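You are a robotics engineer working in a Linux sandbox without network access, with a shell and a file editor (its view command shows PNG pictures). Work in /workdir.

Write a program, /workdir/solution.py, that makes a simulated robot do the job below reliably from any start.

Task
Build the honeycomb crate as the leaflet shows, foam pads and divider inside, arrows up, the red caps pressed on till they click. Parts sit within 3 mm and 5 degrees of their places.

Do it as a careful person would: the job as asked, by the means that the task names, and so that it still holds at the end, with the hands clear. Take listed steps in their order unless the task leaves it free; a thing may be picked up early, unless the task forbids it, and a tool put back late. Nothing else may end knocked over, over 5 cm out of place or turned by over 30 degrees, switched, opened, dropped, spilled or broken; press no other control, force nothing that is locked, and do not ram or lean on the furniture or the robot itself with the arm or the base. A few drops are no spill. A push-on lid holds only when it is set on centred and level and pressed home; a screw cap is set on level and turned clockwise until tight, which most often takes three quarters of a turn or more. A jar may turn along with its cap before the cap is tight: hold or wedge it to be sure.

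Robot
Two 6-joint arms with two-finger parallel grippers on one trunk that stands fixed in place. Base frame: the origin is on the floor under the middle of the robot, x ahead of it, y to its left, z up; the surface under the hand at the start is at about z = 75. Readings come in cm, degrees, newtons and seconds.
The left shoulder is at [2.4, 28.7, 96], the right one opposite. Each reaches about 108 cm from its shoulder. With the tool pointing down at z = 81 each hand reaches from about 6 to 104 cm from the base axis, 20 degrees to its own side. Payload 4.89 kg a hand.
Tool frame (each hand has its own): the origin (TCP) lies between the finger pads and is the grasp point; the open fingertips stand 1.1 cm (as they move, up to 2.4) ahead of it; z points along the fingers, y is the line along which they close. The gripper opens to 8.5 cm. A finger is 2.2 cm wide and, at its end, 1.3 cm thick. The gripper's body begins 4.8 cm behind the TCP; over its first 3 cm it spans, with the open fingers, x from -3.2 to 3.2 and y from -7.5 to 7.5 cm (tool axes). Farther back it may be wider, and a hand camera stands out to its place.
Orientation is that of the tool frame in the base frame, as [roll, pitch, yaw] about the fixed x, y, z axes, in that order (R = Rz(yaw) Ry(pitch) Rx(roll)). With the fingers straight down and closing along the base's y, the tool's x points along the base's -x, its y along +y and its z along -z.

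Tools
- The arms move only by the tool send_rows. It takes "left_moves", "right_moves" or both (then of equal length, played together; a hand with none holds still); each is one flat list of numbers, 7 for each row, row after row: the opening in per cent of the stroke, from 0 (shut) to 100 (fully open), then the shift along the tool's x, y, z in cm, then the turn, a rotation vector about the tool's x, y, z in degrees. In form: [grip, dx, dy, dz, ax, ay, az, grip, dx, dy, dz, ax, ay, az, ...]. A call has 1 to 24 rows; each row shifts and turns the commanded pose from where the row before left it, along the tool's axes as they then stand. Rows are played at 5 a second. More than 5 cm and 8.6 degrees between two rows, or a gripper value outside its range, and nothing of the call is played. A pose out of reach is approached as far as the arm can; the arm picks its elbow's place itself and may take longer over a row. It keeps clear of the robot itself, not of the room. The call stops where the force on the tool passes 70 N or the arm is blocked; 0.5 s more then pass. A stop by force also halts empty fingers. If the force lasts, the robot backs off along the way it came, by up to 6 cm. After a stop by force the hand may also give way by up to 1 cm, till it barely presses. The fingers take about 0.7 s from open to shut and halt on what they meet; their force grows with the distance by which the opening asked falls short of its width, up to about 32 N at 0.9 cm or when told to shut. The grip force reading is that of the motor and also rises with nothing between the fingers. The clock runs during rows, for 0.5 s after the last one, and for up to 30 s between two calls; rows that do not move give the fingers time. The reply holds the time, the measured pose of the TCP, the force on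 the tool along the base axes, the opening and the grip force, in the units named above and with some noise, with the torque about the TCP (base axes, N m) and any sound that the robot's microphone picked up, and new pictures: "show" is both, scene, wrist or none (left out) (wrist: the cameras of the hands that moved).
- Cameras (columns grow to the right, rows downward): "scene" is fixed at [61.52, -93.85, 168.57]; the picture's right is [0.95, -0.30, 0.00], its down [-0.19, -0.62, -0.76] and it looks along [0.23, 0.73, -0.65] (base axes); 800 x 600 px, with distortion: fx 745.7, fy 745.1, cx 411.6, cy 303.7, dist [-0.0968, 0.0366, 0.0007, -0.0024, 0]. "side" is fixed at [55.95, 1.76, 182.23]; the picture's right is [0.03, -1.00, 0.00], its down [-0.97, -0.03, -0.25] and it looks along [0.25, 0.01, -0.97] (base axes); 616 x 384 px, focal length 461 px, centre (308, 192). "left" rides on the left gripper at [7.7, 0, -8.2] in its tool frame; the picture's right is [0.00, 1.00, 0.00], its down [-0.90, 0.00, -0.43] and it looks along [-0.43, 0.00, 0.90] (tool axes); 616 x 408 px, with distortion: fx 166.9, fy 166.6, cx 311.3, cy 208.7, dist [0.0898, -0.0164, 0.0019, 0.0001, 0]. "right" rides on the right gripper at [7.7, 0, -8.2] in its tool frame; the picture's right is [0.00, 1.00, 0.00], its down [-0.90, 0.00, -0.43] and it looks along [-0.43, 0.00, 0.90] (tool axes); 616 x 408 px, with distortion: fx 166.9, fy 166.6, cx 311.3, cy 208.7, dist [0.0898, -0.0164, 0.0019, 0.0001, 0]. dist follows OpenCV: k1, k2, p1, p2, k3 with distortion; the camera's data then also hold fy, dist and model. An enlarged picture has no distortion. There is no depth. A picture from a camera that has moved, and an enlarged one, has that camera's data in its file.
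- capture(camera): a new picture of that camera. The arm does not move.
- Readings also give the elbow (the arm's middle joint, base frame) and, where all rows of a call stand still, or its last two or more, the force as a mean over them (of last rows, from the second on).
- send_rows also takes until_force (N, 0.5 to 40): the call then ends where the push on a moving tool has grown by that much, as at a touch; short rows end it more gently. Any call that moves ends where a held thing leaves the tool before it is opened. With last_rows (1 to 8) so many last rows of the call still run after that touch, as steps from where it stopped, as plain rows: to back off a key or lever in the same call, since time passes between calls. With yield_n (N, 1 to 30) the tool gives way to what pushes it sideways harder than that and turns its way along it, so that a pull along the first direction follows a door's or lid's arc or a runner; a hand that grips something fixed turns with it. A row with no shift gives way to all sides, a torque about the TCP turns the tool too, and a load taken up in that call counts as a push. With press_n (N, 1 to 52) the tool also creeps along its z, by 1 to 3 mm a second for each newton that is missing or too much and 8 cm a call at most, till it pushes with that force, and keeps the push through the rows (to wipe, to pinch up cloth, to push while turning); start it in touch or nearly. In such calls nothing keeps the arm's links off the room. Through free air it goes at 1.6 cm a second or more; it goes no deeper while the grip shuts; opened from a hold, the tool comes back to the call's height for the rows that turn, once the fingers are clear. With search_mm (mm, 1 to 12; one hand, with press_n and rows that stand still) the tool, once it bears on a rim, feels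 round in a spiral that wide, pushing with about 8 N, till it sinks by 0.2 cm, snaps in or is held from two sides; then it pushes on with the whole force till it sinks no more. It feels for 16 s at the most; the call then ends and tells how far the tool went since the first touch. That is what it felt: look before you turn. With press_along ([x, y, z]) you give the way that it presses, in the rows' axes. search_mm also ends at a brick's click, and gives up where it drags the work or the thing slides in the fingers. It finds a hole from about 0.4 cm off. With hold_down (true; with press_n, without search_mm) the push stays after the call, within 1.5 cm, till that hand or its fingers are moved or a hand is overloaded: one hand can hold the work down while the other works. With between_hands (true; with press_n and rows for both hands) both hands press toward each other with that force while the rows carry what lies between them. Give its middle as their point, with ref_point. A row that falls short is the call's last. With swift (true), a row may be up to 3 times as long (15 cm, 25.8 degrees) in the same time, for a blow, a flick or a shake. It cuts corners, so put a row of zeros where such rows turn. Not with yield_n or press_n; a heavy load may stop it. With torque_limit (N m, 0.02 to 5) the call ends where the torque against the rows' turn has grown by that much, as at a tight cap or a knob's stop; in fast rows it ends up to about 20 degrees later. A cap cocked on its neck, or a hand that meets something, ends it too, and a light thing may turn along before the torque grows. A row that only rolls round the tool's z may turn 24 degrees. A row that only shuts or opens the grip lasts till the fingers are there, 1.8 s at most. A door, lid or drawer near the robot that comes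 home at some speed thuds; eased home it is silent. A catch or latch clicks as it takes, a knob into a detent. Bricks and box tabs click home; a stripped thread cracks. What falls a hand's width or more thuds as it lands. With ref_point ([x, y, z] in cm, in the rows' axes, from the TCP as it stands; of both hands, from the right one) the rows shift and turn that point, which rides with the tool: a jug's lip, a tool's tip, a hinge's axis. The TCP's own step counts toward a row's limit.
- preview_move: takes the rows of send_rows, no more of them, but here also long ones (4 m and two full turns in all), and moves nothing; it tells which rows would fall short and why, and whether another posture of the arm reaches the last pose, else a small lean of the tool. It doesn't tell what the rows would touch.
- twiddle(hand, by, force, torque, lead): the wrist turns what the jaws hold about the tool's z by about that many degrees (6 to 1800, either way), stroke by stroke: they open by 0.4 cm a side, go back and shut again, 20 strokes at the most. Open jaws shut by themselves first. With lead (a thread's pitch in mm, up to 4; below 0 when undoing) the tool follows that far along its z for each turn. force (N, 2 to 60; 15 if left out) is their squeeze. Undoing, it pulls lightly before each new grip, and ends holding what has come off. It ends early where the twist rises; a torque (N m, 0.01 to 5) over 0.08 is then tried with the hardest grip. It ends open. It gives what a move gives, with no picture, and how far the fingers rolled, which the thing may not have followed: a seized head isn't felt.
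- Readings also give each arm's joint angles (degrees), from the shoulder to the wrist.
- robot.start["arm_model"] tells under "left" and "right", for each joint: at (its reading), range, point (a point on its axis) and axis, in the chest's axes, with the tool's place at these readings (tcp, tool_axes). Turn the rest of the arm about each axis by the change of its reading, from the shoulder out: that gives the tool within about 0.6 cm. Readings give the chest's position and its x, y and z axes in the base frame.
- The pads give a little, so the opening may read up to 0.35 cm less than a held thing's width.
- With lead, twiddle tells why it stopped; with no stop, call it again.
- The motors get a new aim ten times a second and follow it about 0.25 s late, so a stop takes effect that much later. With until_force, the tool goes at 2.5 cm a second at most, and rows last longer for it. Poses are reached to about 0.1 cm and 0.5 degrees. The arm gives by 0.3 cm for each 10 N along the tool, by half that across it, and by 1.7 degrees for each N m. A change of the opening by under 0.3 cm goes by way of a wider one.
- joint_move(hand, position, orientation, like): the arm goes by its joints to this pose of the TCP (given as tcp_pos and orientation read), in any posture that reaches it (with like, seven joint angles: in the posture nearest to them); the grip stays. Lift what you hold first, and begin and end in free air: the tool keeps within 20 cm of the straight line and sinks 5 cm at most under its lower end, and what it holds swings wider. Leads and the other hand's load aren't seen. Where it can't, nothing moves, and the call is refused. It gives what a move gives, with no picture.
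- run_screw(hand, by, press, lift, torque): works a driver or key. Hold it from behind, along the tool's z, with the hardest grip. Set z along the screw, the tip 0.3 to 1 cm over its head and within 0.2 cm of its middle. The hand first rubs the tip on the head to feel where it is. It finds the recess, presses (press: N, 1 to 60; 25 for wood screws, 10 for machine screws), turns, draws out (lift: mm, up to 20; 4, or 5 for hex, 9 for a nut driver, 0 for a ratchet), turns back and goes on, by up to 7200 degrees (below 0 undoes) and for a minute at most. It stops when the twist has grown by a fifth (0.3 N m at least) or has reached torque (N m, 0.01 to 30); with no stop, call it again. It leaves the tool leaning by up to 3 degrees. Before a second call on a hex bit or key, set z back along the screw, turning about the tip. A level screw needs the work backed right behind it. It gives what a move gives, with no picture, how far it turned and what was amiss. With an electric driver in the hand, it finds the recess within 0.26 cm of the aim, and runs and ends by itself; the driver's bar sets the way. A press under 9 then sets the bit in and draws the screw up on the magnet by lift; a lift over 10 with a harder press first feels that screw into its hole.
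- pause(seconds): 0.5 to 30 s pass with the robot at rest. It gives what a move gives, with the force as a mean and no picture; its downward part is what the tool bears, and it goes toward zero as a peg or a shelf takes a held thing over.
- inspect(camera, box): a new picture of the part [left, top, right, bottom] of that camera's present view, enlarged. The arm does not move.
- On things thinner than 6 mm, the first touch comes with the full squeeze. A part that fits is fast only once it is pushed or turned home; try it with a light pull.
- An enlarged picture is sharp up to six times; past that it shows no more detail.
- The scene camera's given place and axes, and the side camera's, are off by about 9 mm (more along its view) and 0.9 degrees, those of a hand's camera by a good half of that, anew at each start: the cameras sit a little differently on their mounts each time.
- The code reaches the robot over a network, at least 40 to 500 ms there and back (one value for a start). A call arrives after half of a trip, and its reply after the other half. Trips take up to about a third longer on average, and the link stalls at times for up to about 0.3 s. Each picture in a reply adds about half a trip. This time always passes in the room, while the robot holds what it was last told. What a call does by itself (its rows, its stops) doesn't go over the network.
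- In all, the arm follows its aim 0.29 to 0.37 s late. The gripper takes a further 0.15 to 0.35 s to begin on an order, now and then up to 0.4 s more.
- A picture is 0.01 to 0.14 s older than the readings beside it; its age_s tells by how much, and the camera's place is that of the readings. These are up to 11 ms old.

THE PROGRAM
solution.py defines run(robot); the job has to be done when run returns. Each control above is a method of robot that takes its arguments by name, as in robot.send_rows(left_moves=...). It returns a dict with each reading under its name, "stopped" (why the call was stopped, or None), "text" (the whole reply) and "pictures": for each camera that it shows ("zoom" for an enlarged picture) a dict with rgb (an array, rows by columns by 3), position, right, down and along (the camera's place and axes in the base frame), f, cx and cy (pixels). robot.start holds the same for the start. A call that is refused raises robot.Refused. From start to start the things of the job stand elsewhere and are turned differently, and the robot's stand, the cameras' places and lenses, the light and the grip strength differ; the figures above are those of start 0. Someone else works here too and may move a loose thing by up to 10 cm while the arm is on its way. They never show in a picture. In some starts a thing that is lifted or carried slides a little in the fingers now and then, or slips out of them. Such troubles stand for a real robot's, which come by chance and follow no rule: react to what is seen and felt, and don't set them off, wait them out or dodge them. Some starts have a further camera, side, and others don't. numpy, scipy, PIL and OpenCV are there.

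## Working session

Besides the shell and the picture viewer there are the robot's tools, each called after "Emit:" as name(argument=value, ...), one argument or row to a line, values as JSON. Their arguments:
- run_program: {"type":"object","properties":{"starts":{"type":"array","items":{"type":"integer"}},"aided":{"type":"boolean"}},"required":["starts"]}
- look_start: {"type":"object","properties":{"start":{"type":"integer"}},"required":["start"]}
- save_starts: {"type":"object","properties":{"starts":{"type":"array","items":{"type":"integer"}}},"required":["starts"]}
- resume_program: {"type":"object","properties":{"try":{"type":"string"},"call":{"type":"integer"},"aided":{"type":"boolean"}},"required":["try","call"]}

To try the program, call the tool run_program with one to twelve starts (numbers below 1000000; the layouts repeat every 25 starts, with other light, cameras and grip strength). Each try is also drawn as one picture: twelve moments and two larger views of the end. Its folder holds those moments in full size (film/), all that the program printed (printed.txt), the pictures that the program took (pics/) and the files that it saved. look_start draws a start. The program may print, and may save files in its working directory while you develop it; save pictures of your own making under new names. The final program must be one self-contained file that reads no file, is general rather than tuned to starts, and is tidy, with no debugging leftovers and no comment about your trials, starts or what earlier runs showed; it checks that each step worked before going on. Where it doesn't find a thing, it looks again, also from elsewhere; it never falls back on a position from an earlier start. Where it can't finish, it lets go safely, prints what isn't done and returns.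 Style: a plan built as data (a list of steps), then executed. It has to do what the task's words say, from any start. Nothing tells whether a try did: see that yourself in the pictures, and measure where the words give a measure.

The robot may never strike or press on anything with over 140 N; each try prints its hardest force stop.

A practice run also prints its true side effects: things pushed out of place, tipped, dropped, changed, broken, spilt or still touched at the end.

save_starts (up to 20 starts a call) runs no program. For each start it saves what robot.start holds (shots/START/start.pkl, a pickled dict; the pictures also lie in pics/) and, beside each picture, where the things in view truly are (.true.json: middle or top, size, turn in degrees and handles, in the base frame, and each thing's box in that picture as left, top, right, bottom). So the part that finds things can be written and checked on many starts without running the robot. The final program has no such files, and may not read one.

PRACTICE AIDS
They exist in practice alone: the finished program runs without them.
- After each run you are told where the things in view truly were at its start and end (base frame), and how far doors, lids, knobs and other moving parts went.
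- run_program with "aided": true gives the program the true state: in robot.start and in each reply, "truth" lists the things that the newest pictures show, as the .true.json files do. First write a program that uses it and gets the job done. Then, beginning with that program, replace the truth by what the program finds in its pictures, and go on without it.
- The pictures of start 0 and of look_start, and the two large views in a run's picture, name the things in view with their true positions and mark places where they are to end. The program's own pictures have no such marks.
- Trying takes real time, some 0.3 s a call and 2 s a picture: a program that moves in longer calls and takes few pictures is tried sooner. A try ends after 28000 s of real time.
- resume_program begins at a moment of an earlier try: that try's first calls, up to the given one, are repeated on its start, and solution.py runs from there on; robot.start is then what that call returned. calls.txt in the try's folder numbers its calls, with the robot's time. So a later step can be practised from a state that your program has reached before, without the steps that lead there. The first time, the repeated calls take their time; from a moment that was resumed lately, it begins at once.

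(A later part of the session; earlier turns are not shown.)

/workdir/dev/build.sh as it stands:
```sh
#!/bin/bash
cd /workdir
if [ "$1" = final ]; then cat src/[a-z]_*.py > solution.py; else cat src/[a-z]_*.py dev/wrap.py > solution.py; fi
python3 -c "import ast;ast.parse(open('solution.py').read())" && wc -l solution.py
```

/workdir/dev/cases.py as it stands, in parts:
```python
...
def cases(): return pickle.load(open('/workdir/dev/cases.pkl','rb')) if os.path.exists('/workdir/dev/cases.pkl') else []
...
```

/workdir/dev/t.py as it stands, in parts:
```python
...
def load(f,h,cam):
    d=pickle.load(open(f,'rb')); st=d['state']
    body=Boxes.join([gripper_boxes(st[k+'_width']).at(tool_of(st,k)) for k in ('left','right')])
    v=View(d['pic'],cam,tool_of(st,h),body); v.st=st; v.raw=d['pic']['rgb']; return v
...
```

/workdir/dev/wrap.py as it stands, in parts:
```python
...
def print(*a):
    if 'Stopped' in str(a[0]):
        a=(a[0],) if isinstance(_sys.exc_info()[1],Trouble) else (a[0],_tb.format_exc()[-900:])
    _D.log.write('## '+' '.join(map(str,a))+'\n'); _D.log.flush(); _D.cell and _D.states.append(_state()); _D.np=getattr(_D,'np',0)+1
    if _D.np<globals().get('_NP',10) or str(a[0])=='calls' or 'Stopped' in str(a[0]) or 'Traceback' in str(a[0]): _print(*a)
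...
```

```bash
cd /workdir; cat src/d_hands.py src/e_grips.py; cat dev/kin.py; cat dev/cases.py; cat dev/rec.py
```

```text
# ---------------------------------------------------------------- the hands

WIDE = 8.5                  # the gripper's full opening
ROWS = 24                   # at most, in one call
NARROWEST = 22.0            # an enlarged picture takes in at least this much of the scene


@dataclass(eq=False)
class Thing:
    shape: Shape
    pose: np.ndarray        # where it is, or was last known to be
    home: np.ndarray        # where it was at the start
    state: str = 'loose'    # loose, held, lost or built
    place: np.ndarray = None    # on the base, once it has been chosen for one
    pushes: int = 0         # how often it has been pressed or shoved since it was set down
    fast: bool = False      # it has clicked, or has been felt to be home

    @property
    def boxes(self):
        return self.shape.solids.at(self.pose)

    @property
    def middle(self):
        return apply(self.pose, self.shape.middle)


@dataclass
class Load:
    """A thing in the fingers, and its pose in the tool's frame."""
    thing: Thing
    hold: np.ndarray
    width: float            # between the fingers
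    release: float          # their opening as they let go


class Link:
    """The line to the robot: keeps the last readings and what was heard."""

    def __init__(self, robot):
        self.robot, self.readings, self.clicks = robot, robot.start, 0

    def play(self, side, rows, **guards):
        moves = {f'{side}_moves': [float(value) for row in rows for value in row]}
        self.readings = self.robot.send_rows(**moves, **guards)
        sounds = [line for line in self.readings['text'].splitlines() if line.startswith('heard')]
        self.clicks += any(word in line for line in sounds for word in ('snap', 'click'))
        return self.readings['stopped']


class Hand:
    """One arm: what it can reach, the room that it takes, and its moves."""

    def __init__(self, link, side):
        self.link, self.side, self.sign = link, side, 1 if side == 'left' else -1
        self.camera, self.lens, self.load = Camera(), link.readings['pictures'][side], None
        self.camera.adapt(self.lens['rgb'])
        self.aim, self.grip = self.pose, min(self.opening, WIDE)
        model = link.readings['arm_model'][side]
        points, axes = np.array(model['point']), unit(np.array(model['axis']))
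        self.shoulder = points[0] + link.readings['chest position']
        self.upper_arm = np.linalg.norm(np.cross(points[3] - points[1], axes[1]))
        self.forearm = np.linalg.norm(np.cross(points[4] - points[3], axes[1]))
        self.offset = (points[5] - points[0]) @ axes[1]
        self.wrist = abs((points[6] - points[5]) @ axes[5])
        self.length = abs((model['tcp'] - points[5]) @ axes[6])

    @property
    def pose(self):
        pose = shift(*self.link.readings[f'{self.side}_tcp_pos'])
        angles = self.link.readings[f'{self.side}_orientation']
        pose[:3, :3] = Rotation.from_euler('xyz', angles, degrees=True).as_matrix()
        return pose

    @property
    def opening(self):
        return self.link.readings[f'{self.side}_width']

    @property
    def force(self):
        return np.array(self.link.readings[f'{self.side}_ft_force'])

    def knuckles(self, poses):
        """The frames where the first two wrist axes cross: x along the second, y the first."""
        wrist = poses[:, :3, 3] - self.length * poses[:, :3, 2]
        x, y, _ = (wrist - self.shoulder).T
        bearing = np.arctan2(y, x) - np.arcsin(self.offset / np.maximum(np.hypot(x, y), 20))
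        across = np.c_[-np.sin(bearing), np.cos(bearing), 0 * x]
        out = unit(np.cross(poses[:, :3, 2], across))
        frames = np.tile(np.eye(4), (len(poses), 1, 1))
        frames[:, :3] = np.stack([out, across, np.cross(out, across), wrist - self.wrist * out], 2)
        return frames

    def rolls(self, poses):
        out = self.knuckles(poses)[:, :3, 0]
        return np.degrees(np.arctan2((poses[:, :3, 1] * out).sum(1),
                                     -(poses[:, :3, 0] * out).sum(1)))

    def forearms(self, knuckles):
        """The frames at the forearm's end, with x toward the elbow, and how far the arm spans."""
        across = knuckles[:, :3, 1]
        joint = knuckles[:, :3, 3] - self.offset * across
        span = np.linalg.norm(joint - self.shoulder, axis=1, keepdims=True)
        back = (self.shoulder - joint) / span
        cosine = ((span ** 2 + self.forearm ** 2 - self.upper_arm ** 2)
                  / (2 * span * self.forearm)).clip(-1, 1)
        to_elbow = cosine * back + np.sqrt(1 - cosine ** 2) * np.cross(across, back)
        frames = knuckles.copy()
        frames[:, :3] = np.stack([to_elbow, across, np.cross(to_elbow, across), joint], 2)
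        return frames, span[:, 0]

    def slack(self, poses):
        """How much reach is left at each pose; negative where the arm cannot take it."""
        knuckles = self.knuckles(poses)
        forearms, span = self.forearms(knuckles)
        along, _, across = np.einsum('nij,ni->jn', forearms[:, :3, :3], knuckles[:, :3, 0])
        unfolded = np.abs(np.degrees(np.arctan2(across, along)) - 13.5)
        sideways = np.abs((poses[:, :3, 2] * knuckles[:, :3, 1]).sum(1))
        return np.min([self.upper_arm + self.forearm - 0.5 - span, span - 25,
                       0.3 * (unfolded - 16), 20 * (0.87 - sideways),
                       0.3 * (169 - np.abs(self.rolls(poses)))], axis=0)

    def body(self, poses, opening):
        """The boxes of the gripper, the wrist, the forearm and the elbow at each pose."""
        knuckles = self.knuckles(poses)
        housings = Boxes.spanning((-6, 10, -4, 4, -4, 4), (-4, 4, 0, 19 * self.sign, -4, 4))
        forearm = Boxes.spanning((0, self.forearm + 5, -5, 5, -5, 5),
                                 (self.forearm - 7, self.forearm + 7, 0, -21 * self.sign, -7, 7))
        return Boxes.join([gripper_boxes(opening).at(poses), housings.at(knuckles),
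                           forearm.at(self.forearms(knuckles)[0])])

    def boxes_at(self, pose, opening):
        body = self.body(pose[None], opening)
        return Boxes(body.frames[0], body.half)

    @property
    def boxes(self):
        return self.boxes_at(self.pose, self.opening)

    def burden(self, pose):
        """The boxes of the load, if there is one, with the tool at the pose."""
        return [self.load.thing.shape.solids.at(pose @ self.load.hold)] if self.load else []

    def play(self, poses, **guards):
        """Goes through the poses; tells whether it fell short. Notices a load that is lost."""
        grip = min(100, 100 * self.grip / WIDE)
        rows = [[grip, *change[:3, 3], *rotation_vector(change)]
                for change in inv([self.aim, *poses[:-1]]) @ poses]
        stopped = self.link.play(self.side, rows, **guards)
        short = bool(stopped) or np.greater(difference(self.pose, poses[-1]), (1.2, 2.5)).any()
        self.aim = self.pose if short else poses[-1].copy()
        if self.load and (self.opening < 0.6 * self.load.width or 'left the' in (stopped or '')):
            thing = self.load.thing
            thing.state, thing.pose, self.load = 'lost', self.pose @ self.load.hold, None
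            raise Trouble(f'the {thing.shape.name} slipped out of the fingers')
        return short

    def move(self, *waypoints, step=3.0, **guards):
        """Goes straight from waypoint to waypoint; tells whether the move was cut short."""
        self.aim[:3, 3] = self.pose[:3, 3]
        poses = [self.aim]
        for waypoint in waypoints:
            poses += [*between(poses[-1], waypoint, step, 7.0), waypoint]
        poses = poses[1:-1] if guards else poses[1:] + poses[-1:]
        return any(self.play(poses[first:first + ROWS], **guards)
                   for first in range(0, len(poses), ROWS))

    def feel(self, *waypoints, force=6):
        """A slow move that ends at a touch; tells whether it did."""
        return self.move(*waypoints, step=0.5, until_force=force)

    def settle(self, goal, point=(0, 0, 0)):
        """Creeps on till the given point of the tool is where the goal puts it."""
        for _ in range(5):
            error = apply(goal, point) - apply(self.pose, point)
            if (np.abs(error) < (0.07, 0.07, 0.12)).all():
                break
            nudged = goal.copy()
            nudged[:3, 3] = self.pose[:3, 3] + error
            if self.feel(nudged):
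                break

    def set_grip(self, opening):
        self.grip = opening
        self.play([self.aim])

    def picture(self, points, body):
        """An enlarged view of the points, or of all that the camera sees if there are none."""
        size = np.array(self.lens['rgb'].shape[1::-1])
        low, high = np.zeros(2), size
        local = apply(inv(self.pose @ CAMERA @ twist(self.camera.error)), points)
        local = local[local[:, 2] > 1]
        if len(local):
            slopes = (local[:, :2] / local[:, 2:]).clip(-2, 2)
            squared = (slopes ** 2).sum(1, keepdims=True).clip(max=4)
            k1, k2 = self.lens['dist'][:2]
            pixels = slopes * (1 + k1 * squared + k2 * squared ** 2) * self.lens['f']
            pixels += self.lens['cx'], self.lens['cy']
            least = size / size[0] * NARROWEST * self.lens['f'] / local[:, 2].mean()
            span = np.minimum(np.maximum(np.ptp(pixels, axis=0) + 12, least), size)
            low = ((pixels.min(0) + pixels.max(0) - span) / 2).clip(0, size - span)
            high = low + span
        reply = self.link.robot.inspect(camera=self.side, box=[int(v) for v in (*low, *high)])
        return View(reply['pictures']['zoom'], self.camera, self.pose, body)


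# ---------------------------------------------------------------- ways to hold the parts

@dataclass
class Grips:
    """Ways to hold a kind of part across one of its widths."""
    width: float            # between the fingers
    opening: float          # of the fingers around it
    release: float          # of the fingers as they let go
    tools: np.ndarray       # the tool's poses in the part's frame
    costs: np.ndarray       # how poor each of them is
    approaches: np.ndarray  # the same poses before the fingers shut


def grips(shape, width, opening, sites, sides=(0, 180), tilts=range(-20, 61, 5), release=None):
    """Each site is a frame to close on, how far the fingertips pass it, and a cost."""
    fan = twist([[0, 0, 0, 0, 180 - tilt, 0] for tilt in tilts])
    tools = np.concatenate([site @ turn(z=side) @ fan @ shift(z=depth - fingertip(width))
                            for site, depth, _ in sites for side in sides])
    costs = np.repeat([cost for _, _, cost in sites], len(sides) * len(fan))
    fits = gripper_boxes(opening).at(tools).gaps(shape.solids) > 0.1
    return Grips(width, opening, release or opening, tools[fits], costs[fits], tools[fits])


def pad_grips():
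    sites = [(shift(x, 0, z) @ turn(x=roll), 0, 0.1 * abs(x) + 0.05 * abs(roll) + z)
             for x in (0, 2.5, -2.5, 5, -5) for z in (1.0, 1.2, 1.4)
             for roll in (0, 6, -6, 12, -12)]
    return [grips(PAD, 4.8, 6.6, sites, tilts=range(-25, 46, 5), release=5.5)]


def post_grips():
    """Across two of its flat sides, across the tips of its flanges, or by its pin."""
    square_on = [(turn(z=side) @ shift(0, 0.55, z), depth, 0.15 * (8.2 - z) + 1.8 - depth)
                 for side in (0, -90) for z in (8.2, 7.0, 5.5, 3.5, 1.6)
                 for depth in (1.8, 0.5, -0.2)]
    diagonal = [(turn(z=-45) @ shift(0, 0.88, z) @ turn(z=90), 0.6, 2.0) for z in (8.2, 6, 4, 1.6)]
    pin = [(shift(z=11.4), depth, 4.6 - depth) for depth in (0.9, 0.4)]
    return [grips(POST, 3.1, 4.8, square_on, tilts=range(-180, 180, 5)),
            grips(POST, 4.15, 5.8, diagonal, tilts=range(-180, 180, 10)),
            grips(POST, 1.0, 2.6, pin, range(0, 360, 12), range(-130, 131, 10))]


def rim(shape):
    """Frames all around the edge of a board, with their z pointing out of it."""
    length, _, height = shape.size
    return [shift(z=height / 2) @ turn(y=angle) @ shift(along, 0, out / 2)
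            for angle, side, out in ((90, height, length), (-90, height, length),
                                     (180, length, height), (0, length, height))
            for along in np.linspace(1.2 - side / 2, side / 2 - 1.2, round(side / 2))]


def board_grips(shape):
    """At the upper edge, or, for one that has fallen over, at any edge."""
    upper = [(shift(x, 0, shape.size[2] - depth), 0, 0.15 * abs(x) + 0.8 * (2.8 - depth))
             for x in (0, 1.2, -1.2, 2.4, -2.4, 3.6, -3.6, 5, -5)
             for depth in (2.8, 2.4, 2.0, 1.6, 1.2)]
    others = [(edge @ shift(z=-depth), 0, 2 + 0.8 * (2.4 - depth))
              for edge in rim(shape) for depth in (2.4, 1.3)]
    return [grips(shape, 1.0, 2.0, upper),
            grips(shape, 1.0, 2.4, others, tilts=range(-80, 81, 10), release=2.0)]


def prying_grips(shape):
    """For a board that lies flat: a finger slants under its edge, and shutting tips it up."""
    opening, ways = 5.0, []
    for edge, side, under, slant, depth in itertools.product(
            rim(shape), (0, 180), (1, -1), (30, 45, 55), (1.7, 1.2)):
        facing = edge @ turn(z=side) @ turn(y=180)
        slanted = facing @ shift(y=0.5 * under) @ turn(x=-slant * under)
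        ways.append((facing @ shift(z=depth - fingertip(1.0)),
                     7 - depth + 0.2 * np.linalg.norm(edge[:3, 3] - shape.middle),
                     slanted @ shift(0, (0.25 - opening / 2) * under, depth - fingertip(opening))))
    return Grips(1.0, opening, 2.0, *map(np.array, zip(*ways)))


def lid_grips():
    sites = [(shift(x, 0, z), 0, 0.25 * abs(x) + 0.5 * z)
             for x in (0, 2, -2, 4, -4) for z in (2.1, 2.6)]
    return [grips(LID, 4.0, 6.2, sites)]


def cap_grips():
    """From above, or, for one that has fallen over, from any side."""
    above = [(shift(z=1.0), depth, 2 * (0.7 - depth))
             for depth in (0.7, 0.55, 0.4, 0.25, 0.1, -0.05)]
    aslant = [(shift(z=z), depth, 2.5 - depth + abs(z - 0.9))
              for z in (0.6, 0.9, 1.25) for depth in (0.8, 0.4, 0.1)]
    tilts = [sign * tilt for sign in (1, -1) for tilt in range(30, 180, 8)]
    return [grips(CAP, 2.8, 4.6, above, range(0, 360, 15), range(-10, 51, 5)),
            grips(CAP, 2.8, 4.6, aslant, range(0, 360, 30), tilts)]


GRIPS = {PAD: pad_grips(), POST: post_grips(), LID: lid_grips(), CAP: cap_grips(),
         **{shape: board_grips(shape) for shape in BOARDS}}
PRYING = {shape: prying_grips(shape) for shape in BOARDS}


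def grips_for(thing):
    lying = thing.shape in BOARDS and abs(thing.pose[2, 1]) > 0.6
    return GRIPS[thing.shape] + ([PRYING[thing.shape]] if lying else [])


def raised(tools, heights):
    """The tool poses moved in the most upward way in which the fingers slide off a part."""
    closing, ahead = tools[..., :3, 1], tools[..., :3, 2]
    way = unit(UP - closing * closing[..., 2:] - ahead * np.abs(closing[..., 2:]))
    tools = tools.copy()
    tools[..., :3, 3] += way * np.asarray(heights)[..., None]
    return tools


def hovering(tool, thing):
    """The tool's pose raised till the fingertips are clear of the part."""
    tools = raised(np.tile(tool, (30, 1, 1)), np.arange(30) / 2)
    tips = Boxes.spanning((-1.1, 1.1, -1, 1, -2, 2.4)).at(tools)
    return tools[np.argmax(np.r_[tips.gaps(thing.boxes)[:-1] > 1.9, True])]


def viewpoint(point, azimuth, tilt, distance, above=18):
    """The tool pose whose camera has the point that many degrees above its axis."""
    tool = leaning(azimuth, tilt)
    return shift(*(point - apply(tool @ CAMERA @ turn(x=above), (0, 0, distance)))) @ tool


# kinematic dry run of bring() with the senses stubbed
exec(open('/workdir/dev/cases.py').read())
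def stub(cell,log):
    cell.picture=lambda h,p:None; cell.confirm=lambda h,t:None; cell.measure_hold=lambda h,v:True; cell.follow_base=lambda v:np.eye(4)
    cell.examine=lambda h,t,g:None; cell.fake.width={}; cell.fake.st['stopped']=None; cell.fake.st['text']=''
    def lower(h,goal,entry,floor): h.feel(shift(z=floor)@goal@inv(h.load.hold)); log.append(f'set {h.side[0]} floor {floor:.1f}'); return True
    cell.lower=lower; g0=cell.grab
    def grab(h,t,grips,aim,tool,clear):
        cell.fake.width[h.side]=grips.width; log.append(f'{h.side[0]} w{grips.width} z{tool[2,3]:.1f} tilt{180-tilt_of(clear):.0f}'); return g0(h,t,grips,aim,tool,clear)
    cell.grab=grab
    for h in cell.hands:
        def sg(o,h=h,s=h.set_grip):
            if o: cell.fake.width.pop(h.side,0)
            s(o)
        h.set_grip=sg
def others_built(cell,t):
    if t.shape is POST:
        free=[p for p in CORNERS if not any(u.shape is POST and u.state=='built' and difference(u.pose,cell.base.pose@p)[0]<2 for u in cell.things)]
        for u in cell.things:
            if u.shape is POST and u is not t and u.state=='loose': u.pose=cell.base.pose@free.pop(0); u.state='built'
        t.place=free[0]
def dry(cell,t):
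    log=[]; stub(cell,log); t0=time.time(); d0=cell.drag
    def drag(th,spots,way,costs):
        h=d0(th,spots,way,costs); log.append(f'drag {th.shape.name} {way.round(1)[:2]} {h and h.side[0]}'+(f' tilt{180-tilt_of(h.pose):.0f}' if h else ''))
        if h: th.state='loose'
        return h
    cell.drag=drag
    for h in cell.hands: h.load=None; h.set_grip(WIDE); cell.watch(h)
    for k in range(4):
        try: cell.bring([t],t.place)
        except Trouble as e: log.append('!! '+str(e)); break
        if log[-1].startswith('set'): break
        cell.moves+=1
    return ' | '.join(log),round(time.time()-t0)
def clear_rack(cell,t):
    if t.shape is SHORT_WALL:
        for u in cell.things:
            if u.shape in BOARDS and u is not t and u.state=='loose' and tilt_of(u.pose)<20: u.state='gone'
if sys.argv[0].endswith('kin.py'):
  for i in map(int,sys.argv[1:]):
    R,cell,t=case_cell(cases()[i]); others_built(cell,t); clear_rack(cell,t); print(i,t.shape.name,*dry(cell,t),flush=True)
# drop cases: the cell's belief at a slip, the views after it, and the true poses
exec(open('/workdir/dev/rec.py').read())
import re,os
def things_of(d):
    t=d['truth'] or []; return t['things'] if isinstance(t,dict) else t
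def true_pose(shape,x,views):
    R=Rotation.from_euler('zyx',[[x['yaw'],p,r] for p in range(-88,89,2) for r in range(-180,180,2)],degrees=True) if 0 else Rotation.from_euler('xyz',[[r,p,x['yaw']] for p in range(-90,91,2) for r in range(-180,180,2)],degrees=True)
    M=R.as_matrix(); M=M[np.abs(np.degrees(np.arccos(M[:,2,2].clip(-1,1)))-x['tilt'])<1.5]
    P=np.tile(np.eye(4),(len(M),1,1)); P[:,:3,:3]=M; P[:,:3,3]=x['centre']; P=P@shift(*-centre_of(shape))
    if shape is POST: P=(P[:,None]@shift(*shape.middle)@spun(4)@shift(*-shape.middle)).reshape(-1,4,4)
    m=Matcher(shape,views); p=P[np.argmax(m.rate(P,0.2))]
    return m.fit(p,(.2,.2,.2,2,2,2),tries=500)
def centre_of(shape): return shape.middle
def collect(run):
    R=Rec(run); out=[]; n=0; calls=[]
    for l in open(R.d+'/log.txt'):
        m=re.match(r'(\d+) t=',l)
        if m: n=int(m[1])
        if l.startswith('## the') and 'slipped' in l: calls.append((n,l[7:l.index(' slipped')]))
    for n,name in calls:
        k=[k for k,s in enumerate(R.r['states']) if s['call']==n][-1]; st=R.r['states'][k]
        ids=[i for i,d in enumerate(R.r['views']) if d['call']>n][:4]; truth=[]
        for i in ids:
            for x in things_of(R.r['views'][i]):
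                if not any(x['name']==u['name'] and np.linalg.norm(np.subtract(x['centre'],u['centre']))<.5 for u in truth): truth.append(x)
        poses={}; left=list(truth)
        for j,(nm,p,h,s) in sorted(enumerate(st['things']),key=lambda a:a[1][3]=='lost'):
            c=apply(p,SN[nm].middle); xs=[x for x in left if SH[x['name']] is SN[nm]]
            if not xs: continue
            x=min(xs,key=lambda x:np.linalg.norm(c-x['centre'])); d=np.linalg.norm(c-x['centre'])
            if s!='lost' and d>2.5: continue
            left.remove(x)
            if s=='lost' or d>.45: f=true_pose(SN[nm],x,[R.v(i) for i in ids]); poses[j]=f.pose; print(run[4:],n,nm,s,show(f.pose).round(1),round(f.edges,2))
        out.append(dict(run=run,k=k,call=n,name=name,views=ids,poses=poses))
    return out
def cases(): return pickle.load(open('/workdir/dev/cases.pkl','rb')) if os.path.exists('/workdir/dev/cases.pkl') else []
def case_cell(c,true=True):
    R=Rec(c['run']); cell=cell_at(R,c['k'],int(c['run'].split('start')[1])%25); lost=[t for t in cell.things if t.state=='lost'][-1]
    if true:
        for j,p in c['poses'].items(): cell.things[j].pose=p; cell.things[j].state='loose' if cell.things[j].state=='lost' else cell.things[j].state
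    return R,cell,lost
if __name__=='__main__' and len(sys.argv)>1 and sys.argv[0].endswith('cases.py'):
    old=[c for c in cases() if c['run'] not in sys.argv[1:]]
    pickle.dump(old+[c for r in sys.argv[1:] for c in collect(r)],open('/workdir/dev/cases.pkl','wb'))
exec(open('/workdir/dev/t.py').read()); exec(open('/workdir/dev/fake.py').read())
SN={s.name:s for s in (BASE,POST,LID,PAD,CAP,*BOARDS)}
class Rec:
    def __init__(s,d):
        s.d='/workdir/runs/'+d; s.r=pickle.load(open(s.d+'/rec.pkl','rb')); s.c={}
        s.cams={h:Camera(e,b) for h,(e,b) in s.r['cams'].items()}
        s.base=s.r['base']
    def v(s,i):
        if i not in s.c:
            d=s.r['views'][i]; pic=dict(d['pic'],rgb=cv2.imread(f'{s.d}/v{i}.png')[:,:,::-1])
            s.c[i]=View(pic,s.cams[d['side']],d['tool'],Boxes(*d['body'])); t=d['truth'] or []
            s.c[i].truth=t['things'] if isinstance(t,dict) else t
        return s.c[i]
    def m(s,k):
        f=s.r['fits'][k]; return Matcher(SN[f['shape']],[s.v(i) for i in f['views']],[Boxes(*b) for b in f['others']]),f
    def showfit(s,ks,sc=1,nc=2):
        ims=[];names=[]
        for k in ks:
            m,f=s.m(k)
            for i in range(len(m.views)): ims.append(overlay(m,f['result'],i,sc)); names.append(f"fit{k} v{f['views'][i]}")
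        sheet(ims,nc,names=names)
    def showviews(s,ids,nc=3,sc=1):
        sheet([cv2.resize(cv2.imread(f'{s.d}/v{i}.png'),None,fx=sc,fy=sc) for i in ids],nc,names=[f'v{i}' for i in ids])
_w=open('/workdir/dev/wrap.py').read(); _SN=SN; exec(_w[_w.index('def _restore'):_w.index('_D.states=[]')])
def cell_at(R,k,n=0):
    s=R.r['states'][k]; r=Fake(n); c=Builder(r); c.fake=r; r.st.update(s['readings']); c.link.readings=dict(r.st); _restore(c,s)
    c.assigned=[t for t in c.things if t.place is not None]; return c
def states(R): return [(k,s['step'],s['call']) for k,s in enumerate(R.r['states'])]
```

```bash
cd /workdir; cp -r src src_043; dev/build.sh; time python3 dev/cases.py $(ls runs | grep 043_) 2>&1 | tail -70; cp dev/final_042.py /tmp/f.py; cat dev/tr.py; cat dev/t.py | head -30
```

```text
2704 solution.py
start116 535 cap lost [76.9 15.  91.8  1.4  1.4 15.1] 0.97
start117 362 short wall lost [ 76.8 -18.7  77.5  90.    0.  -89.4] 0.91
start117 545 cap lost [ 82.3  14.5  92.    1.9  -0.5 -33.1] 0.95
start119 224 pad built [ 71.    4.4  80.3  -1.2   0.2 -93.4] 0.87
start119 224 post lost [  83.    -2.7   83.3  108.7  -89.6 -127.8] 0.94
start119 461 short wall loose [ 66.5 -24.5  75.8  12.4   0.  -90.1] 0.88
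start119 461 short wall lost [ 76.8 -20.7  77.5  89.9  -0.  -89.5] 0.96
start119 500 short wall lost [ 70.2  -9.8  80.1 -89.9  50.1 -89.7] 0.89
start120 319 long wall loose [ 76.4 -24.6  76.    6.4  -0.6 -89.7] 0.89
start120 319 long wall lost [ 81.6 -22.3  75.5 -74.8  -0.3 -89.3] 0.96
start121 519 cap lost [95.  33.7 75.   0.3 -0.9 75.1] 0.97
start122 388 short wall lost [ 76.5 -15.7  76.2 -56.6   0.   -2.9] 0.92
start122 430 short wall loose [ 76.8 -14.7  75.5 -46.7  -2.2  -3. ] 0.91
start122 430 short wall lost [ 75.9 -21.1  77.5  90.3  -0.2 -95.1] 0.98
start123 235 long wall loose [ 79.7 -24.6  75.8 -10.7  -0.3 -90.2] 0.86
start123 235 long wall loose [ 76.5 -24.6  75.8  12.9  -0.  -90.3] 0.87
start123 235 post lost [ 75.8  -6.6  82.  113.9  -6.1   8.9] 0.91
start123 479 short wall lost [ 69.5 -23.3  75.6  -0.8   0.2 -90.7] 0.96
start123 546 short wall lost [ 76.7 -23.6  77.4  89.7  -0.1 -90. ] 0.96
start123 706 cap lost [86.9 27.9 75.   2.1 -0.1 -6.2] 0.94
start123 758 cap lost [  94.6   57.5   76.2 -105.3  -76.4 -158.1] 0.96
start123 848 cap lost [74.4  7.1 94.7  0.7  1.2 36.5] 0.96
start124 367 short wall lost [ 73.3   6.5  88.5 -76.2 -24.7 -30.1] 0.96
start124 478 divider built [ 74.9   4.4  80.5  -0.4   0.2 -88.2] 0.73
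start124 478 short wall lost [ 76.4 -29.5  77.5  90.1  -0.2 -92.8] 0.95
start124 928 cap lost [91.6 35.4 75.8 73.3 67.8 70. ] 0.9
start125 462 short wall lost [ 74.4 -25.6  77.4 -89.4  -0.1 -90.1] 0.92
start125 624 cap lost [ 82.3  14.6  91.8   2.5   0.6 -20.7] 0.96
start126 372 short wall lost [ 72.8 -23.7  77.5 -89.8   0.1 -89.7] 0.99
start126 411 short wall lost [ 67.7 -23.4  77.4 -77.5   0.  -89.9] 0.93
start127 502 short wall lost [ 76.7 -20.9  77.5  90.    0.  -89.7] 0.92
start127 712 cap lost [ 101.4   14.    76.6 -178.8   -0.1  145. ] 0.95
# offline: audit + trace on the drop cases
exec(open('/workdir/dev/cases.py').read())
for i,c in enumerate(cases()):
    if sys.argv[1:] and str(i) not in sys.argv[1:]: continue
    R,cell,t=case_cell(c,False); j=cell.things.index(t); views=[R.v(k) for k in c['views']]
    if j not in c['poses']: continue
    last=t.middle; last[2]=cell.floor_under(last+40*UP)+2; t0=time.time()
    old=[u.pose for u in cell.things]; cell.audit(views); f=cell.trace(t,views,last); m=Matcher(t.shape,views,cell.solids())
    if f: t.pose,t.state=f.pose,'loose'
    cell.audit(views)
    ch=[f"{u.shape.name}:{tilt_of(u.pose):.0f}"+('' if k in c['poses'] else '!') for k,(u,p) in enumerate(zip(cell.things,old)) if u.pose is not p and u is not t]
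    T=c['poses'][j]; tj=m.judge(T)
    d=f and min(t.shape.distances(f.pose[None],p)[0] for p in (T,t.shape.tipped(T,180)))
    print(i,c['name'],'moved',[k for k in c['poses'] if k!=j],ch,'| true e %.2f c %.2f n %d'%(tj.edges,tj.colour,tj.count),'| got',f and '%.2f %.2f n %d d=%.1f %s'%(f.edges,f.colour,f.count,d,'likely'*int(f.likely)),round(time.time()-t0),flush=True)
import sys,glob,pickle,time
src=''.join(open(f).read() for f in sorted(glob.glob('/workdir/src/[a-z]_*.py')))
exec(compile(src,'sol','exec'),globals())
np.set_printoptions(precision=3,suppress=True,linewidth=170)
def tool_of(st,h):
    T=np.eye(4); T[:3,3]=st[h+'_tcp_pos']; T[:3,:3]=Rotation.from_euler('xyz',st[h+'_orientation'],degrees=True).as_matrix(); return T
def load(f,h,cam):
    d=pickle.load(open(f,'rb')); st=d['state']
    body=Boxes.join([gripper_boxes(st[k+'_width']).at(tool_of(st,k)) for k in ('left','right')])
    v=View(d['pic'],cam,tool_of(st,h),body); v.st=st; v.raw=d['pic']['rgb']; return v
def overlay(m,pose,i=0,sc=2,shade=True):
    v=m.views[i]; im=(np.clip(v.rgb,0,1)**.8*255).astype(np.uint8)[:,:,::-1].copy()
    im=cv2.resize(im,None,fx=sc,fy=sc,interpolation=cv2.INTER_CUBIC)
    shape=m.shape; local=(inv(v.pose)@pose)[None].astype(np.float32)
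    seen=m.sight(v,m.depths[i],local,shape.points)[2][0]&m.contours(local,...)[0]
    seen[seen]=~shape.hides(inv(local[0])[:3,3],shape.points[seen])
    pts,edges,normals,n=m.matches(v,m.depths[i],pose,2)
    ok={tuple(p) for p,e,nn in zip(pts,edges,normals) if abs((v.project(apply(pose,[p]))[0]-e)@nn)<1.6}
    for p,q in zip(shape.points[seen],v.project(apply(pose,shape.points[seen]))):
        cv2.circle(im,tuple(int(x) for x in ((q+.5)*sc-.5)*16),int(16*max(1,sc*.6)),(0,255,0) if tuple(p) in ok else (255,0,255),-1,cv2.LINE_AA,4)
    if shade:
        d=cv2.resize(m.depths[i],None,fx=sc,fy=sc,interpolation=cv2.INTER_NEAREST)[:im.shape[0],:im.shape[1]]
        cs,_=cv2.findContours((d<1000).astype(np.uint8),cv2.RETR_LIST,cv2.CHAIN_APPROX_SIMPLE); cv2.drawContours(im,cs,-1,(255,255,0),1)
    return im
def sheet(ims,nc,out='/tmp/m2.png',names=None):
    h=max(i.shape[0] for i in ims); w=max(i.shape[1] for i in ims)
    c=np.zeros(((len(ims)+nc-1)//nc*h,nc*w,3),np.uint8)
    for k,i in enumerate(ims):
        y,x=k//nc*h,k%nc*w; c[y:y+i.shape[0],x:x+i.shape[1]]=i
        if names: cv2.putText(c,names[k],(x+4,y+14),0,.5,(0,255,255),1)
real	0m20.701s
user	0m19.260s
sys	0m1.376s
```

```bash
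cd /workdir; cat dev/sm.sh; python3 - <<'E'
import pickle
c=pickle.load(open('dev/cases.pkl','rb'))
for i,x in enumerate(c):
    if x['run'].startswith('043'): print(i,x['run'][9:],x['call'],x['name'],end=' | ')
E
echo; for s in 119 120 122 126; do echo "== $s"; grep -v '^[0-9]' runs/043_start$s/log.txt | grep -n -E 'DROP|drag|shove|trying|Stopped|dislodge' | tail -14 | cut -c1-150; done
```

```text
#!/bin/bash
# sm.sh run : steps, prints, with call numbers
awk '/^[0-9]+ t=/{n=$1} /^== /{printf "[%s:%s] ", $2, n} /^## |SLID/{printf "\n  %s: %s\n", n, substr($0,1,110)}' /workdir/runs/$1/log.txt
112 116 535 cap | 113 117 362 short wall | 114 117 545 cap | 115 119 224 post | 116 119 461 short wall | 117 119 500 short wall | 118 120 319 long wall | 119 121 519 cap | 120 122 388 short wall | 121 122 430 short wall | 122 123 235 post | 123 123 479 short wall | 124 123 546 short wall | 125 123 706 cap | 126 123 758 cap | 127 123 848 cap | 128 124 367 short wall | 129 124 478 short wall | 130 124 928 cap | 131 125 462 short wall | 132 125 624 cap | 133 126 372 short wall | 134 126 411 short wall | 135 127 502 short wall | 136 127 712 cap | 
== 119
131:## DROP post row 22
132:## the post slipped out of the fingers; trying again
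269:## DROP short wall row 10
270:## the short wall slipped out of the fingers; trying again
300:## DROP short wall row 21
301:## the short wall slipped out of the fingers; trying again
520:## the short wall is caught; trying again
577:## there is no free way for the left hand; trying again
== 120
203:## DROP long wall row 7
204:## the long wall slipped out of the fingers; trying again
== 122
237:## DROP short wall row 24
238:## the short wall slipped out of the fingers; trying again
268:## DROP short wall row 13
269:## the short wall slipped out of the fingers; trying again
518:## e 2426, in dislodge
519:    if self.drag(thing, spots, way + 0.3 * unit(way), costs):
521:  File "solution.py", line 2212, in drag
== 126
236:## DROP short wall row 4
237:## the short wall slipped out of the fingers; trying again
266:## DROP short wall row 3
267:## the short wall slipped out of the fingers; trying again
361:## the fingers did not get hold of the short wall; trying again
```

```bash
cd /workdir; cat dev/wrap.py | cut -c1-260
```

```text
# ======================= development wrapper (not part of the final program)
import pickle as _pk, time as _tm, traceback as _tb
np.set_printoptions(precision=2,suppress=True,linewidth=170)
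class _D: views=[]; fits=[]; moves=[]; n=0; truth=None; t0=_tm.process_time(); w0=_tm.time(); cell=None
def _show(T): return np.r_[T[:3,3],Rotation.from_matrix(T[:3,:3]).as_euler('xyz',degrees=True)]
class _Robot:
    def __init__(s,r): s.r=r; s.start=r.start; s.Refused=r.Refused
    def __getattr__(s,name):
        def call(**kw):
            if _tm.time()-_D.w0>globals().get('_WALL',2100): raise RuntimeError('out of time')
            out=getattr(s.r,name)(**kw); _D.n+=1
            if name=='send_rows': _D.moves.append((kw,{k:out[k] for k in out if k.endswith(('tcp_pos','orientation','ft_force','width','stopped'))}))
            if name=='inspect': _D.truth=out.get('truth')
            if name=='send_rows':
                h='left' if 'left_moves' in kw else 'right'
                heard=[l for l in out['text'].split('\n') if l.startswith('heard')]
                F=np.array(out[h+'_ft_force']); heard+=[l[l.find('can:'):] for l in out['text'].split('\n') if 'as far as the arm can' in l]
                _D.log.write(f"{_D.n} t={out['clock']} {h} rows={len(kw[h+'_moves'])//7} {kw.get('until_force','')} p={out[h+'_tcp_pos']} o={out[h+'_orientation']} w={out[h+'_width']} F={F} {out['stopped'] or ''} {heard or ''}\n"); _D.log.flush()
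                if (heard and 'snap' not in str(heard)) or (out['stopped'] and 'until_force' not in kw) or np.linalg.norm(F)>20: print(f'  #{_D.n}',h,out[h+'_tcp_pos'],F,(out['stopped'] or '')[:70],heard)
            return out
        return call
_vi=View.__init__
def _view_init(self,picture,camera,tool,body):
    _vi(self,picture,camera,tool,body); self.id=len(_D.views); self.truth=_D.truth
    _D.views.append(dict(pic={k:v for k,v in picture.items() if k!='rgb'},tool=tool,body=(body.frames,body.half),balance=camera.balance,error=camera.error.copy(),truth=_D.truth,call=_D.n,side=[h.side for h in _D.cell.hands if h.camera is camera][0]))
    cv2.imwrite(f'v{self.id}.png',picture['rgb'][:,:,::-1])
View.__init__=_view_init
_ci=Cell.__init__
def _cell_init(self,robot): _D.cell=self; _ci(self,robot)
Cell.__init__=_cell_init
_NAMES={'post':'corner post','cap':'corner cap','pad':'foam pad','lid':'crate lid','divider':'white divider'}
def _err(shape,pose,views):
    c=apply(pose,shape.middle); ts=[]
    for v in views:
        t=v.truth or []; t=t['things'] if isinstance(t,dict) else t
        ts+=[x for x in t if x['name']==_NAMES.get(shape.name,shape.name)]
    if not ts: return ''
    t=min(ts,key=lambda t:np.linalg.norm(c-t['centre'])); return f"err {c-t['centre']} tilt {tilt_of(pose):.1f}/{t['tilt']}"
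_mi=Matcher.__init__
def _m_init(self,shape,views,others=()): _mi(self,shape,views,others); self.others=others
Matcher.__init__=_m_init
_mf=Matcher.fit; _md=Matcher.discover
def _rec(self,kind,f,**kw):
    _D.fits.append(dict(kind=kind,shape=self.shape.name,views=[v.id for v in self.views],errors=[v.camera.error.copy() for v in self.views],others=[(b.frames,b.half) for b in self.others],result=f.pose,edges=f.edges,colour=f.colour,call=_D.n,**kw))
    _D.log.write(f'   fit{len(_D.fits)-1} {kind} {self.shape.name} v{[v.id for v in self.views]} {_show(f.pose)} e={f.edges:.2f} c={f.colour:.2f} {_err(self.shape,f.pose,self.views)}\n')
def _m_fit(self,pose,spread,pivot=None,tries=1500):
    f=_mf(self,pose,spread,pivot,tries)
    if not getattr(self,'quiet',0): _rec(self,'fit',f,pose=pose,spread=spread,pivot=pivot,tries=tries)
    return f
def _m_disc(self,seeds,spread,count):
    self.quiet=1; fs=_md(self,seeds,spread,count); self.quiet=0
    for f in fs[:2]:
        if f is fs[0] or f.good: _rec(self,'discover',f,spread=spread)
    return fs
Matcher.fit=_m_fit; Matcher.discover=_m_disc
_mh=Handler.measure_hold
def _mh2(self,hand,views):
    h=hand.load.hold; r=_mh(self,hand,views); d=difference(h,hand.load.hold); _D.log.write(f'   hold {hand.load.thing.shape.name} {r} {d[0]:.2f} {d[1]:.1f} {"SLID" if d[0]>.9 or d[1]>4 else ""}\n'); return r
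Handler.measure_hold=_mh2
_SN={s.name:s for s in (BASE,POST,LID,PAD,CAP,*BOARDS)}
def _state():
    c=_D.cell
    return dict(call=_D.n,step=_D.step,cams={h.side:(h.camera.error.copy(),h.camera.balance) for h in c.hands},base=c.base.pose.copy() if c.base else None,bench=c.bench,
      things=[(t.shape.name,t.pose.copy(),t.home.copy(),t.state) for t in c.things],extra=[{k:v for k,v in vars(t).items() if k not in('shape','pose','home','state')} for t in c.things],fixtures=[(b.frames,b.half) for b in c.fixtures],
      hands={h.side:(h.grip,h.aim.copy(),h.load and (c.things.index(h.load.thing),h.load.hold.copy(),h.load.width,h.load.release)) for h in c.hands},
      readings={k:v for k,v in c.link.readings.items() if k not in ('pictures','truth')})
def _restore(c,s):
    for h in c.hands: h.camera.error,h.camera.balance=s['cams'][h.side]
    c.base=Thing(BASE,s['base'],s['base'],'built'); c.bench=s['base'][2,3]-DECK_HEIGHT
    c.things=[Thing(_SN[n],p,hm,st) for n,p,hm,st in s['things']]
    for t,e in zip(c.things,s.get('extra',[])): vars(t).update(e)
    hs=[t.pose for t in c.things]
    for t in c.things: t.pose=t.home
    c.fixtures=[]; c.add_fixtures()
    for t,p in zip(c.things,hs): t.pose=p
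    for h in c.hands:
        if 'hands' in s:
            h.grip,h.aim,ld=s['hands'][h.side]; h.load=ld and Load(c.things[ld[0]],*ld[1:])
_D.states=[]; _D.step=0
def _stepped(k,title,action):
    def go(*a):
        _D.step=k; _D.states.append(_state()); _D.log.write(f'== {k} {title}\n'); return action(*a)
    return go
PLAN[:]=[(s[0],_stepped(k,s[0],s[1]),*s[2:]) for k,s in enumerate(PLAN)]
_print=print
import warnings as _wn, sys as _sys; _wn.filterwarnings('ignore',message='Gimbal')
def print(*a):
    if 'Stopped' in str(a[0]):
        a=(a[0],) if isinstance(_sys.exc_info()[1],Trouble) else (a[0],_tb.format_exc()[-900:])
    _D.log.write('## '+' '.join(map(str,a))+'\n'); _D.log.flush(); _D.cell and _D.states.append(_state()); _D.np=getattr(_D,'np',0)+1
    if _D.np<globals().get('_NP',10) or str(a[0])=='calls' or 'Stopped' in str(a[0]) or 'Traceback' in str(a[0]): _print(*a)
_run=run
def run(robot):
    _D.log=open('log.txt','w')
    try: globals().get('_script',_run)(_Robot(robot))
    except Exception: print(_tb.format_exc()[-1500:])
    finally:
        c=_D.cell
        _pk.dump(dict(states=_D.states,moves=_D.moves,views=_D.views,fits=_D.fits,cams={h.side:(h.camera.error,h.camera.balance) for h in c.hands},base=c.base.pose if c.base else None,things=[(t.shape.name,t.pose,t.home,t.state) for t in c.things]),open('rec.p
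```

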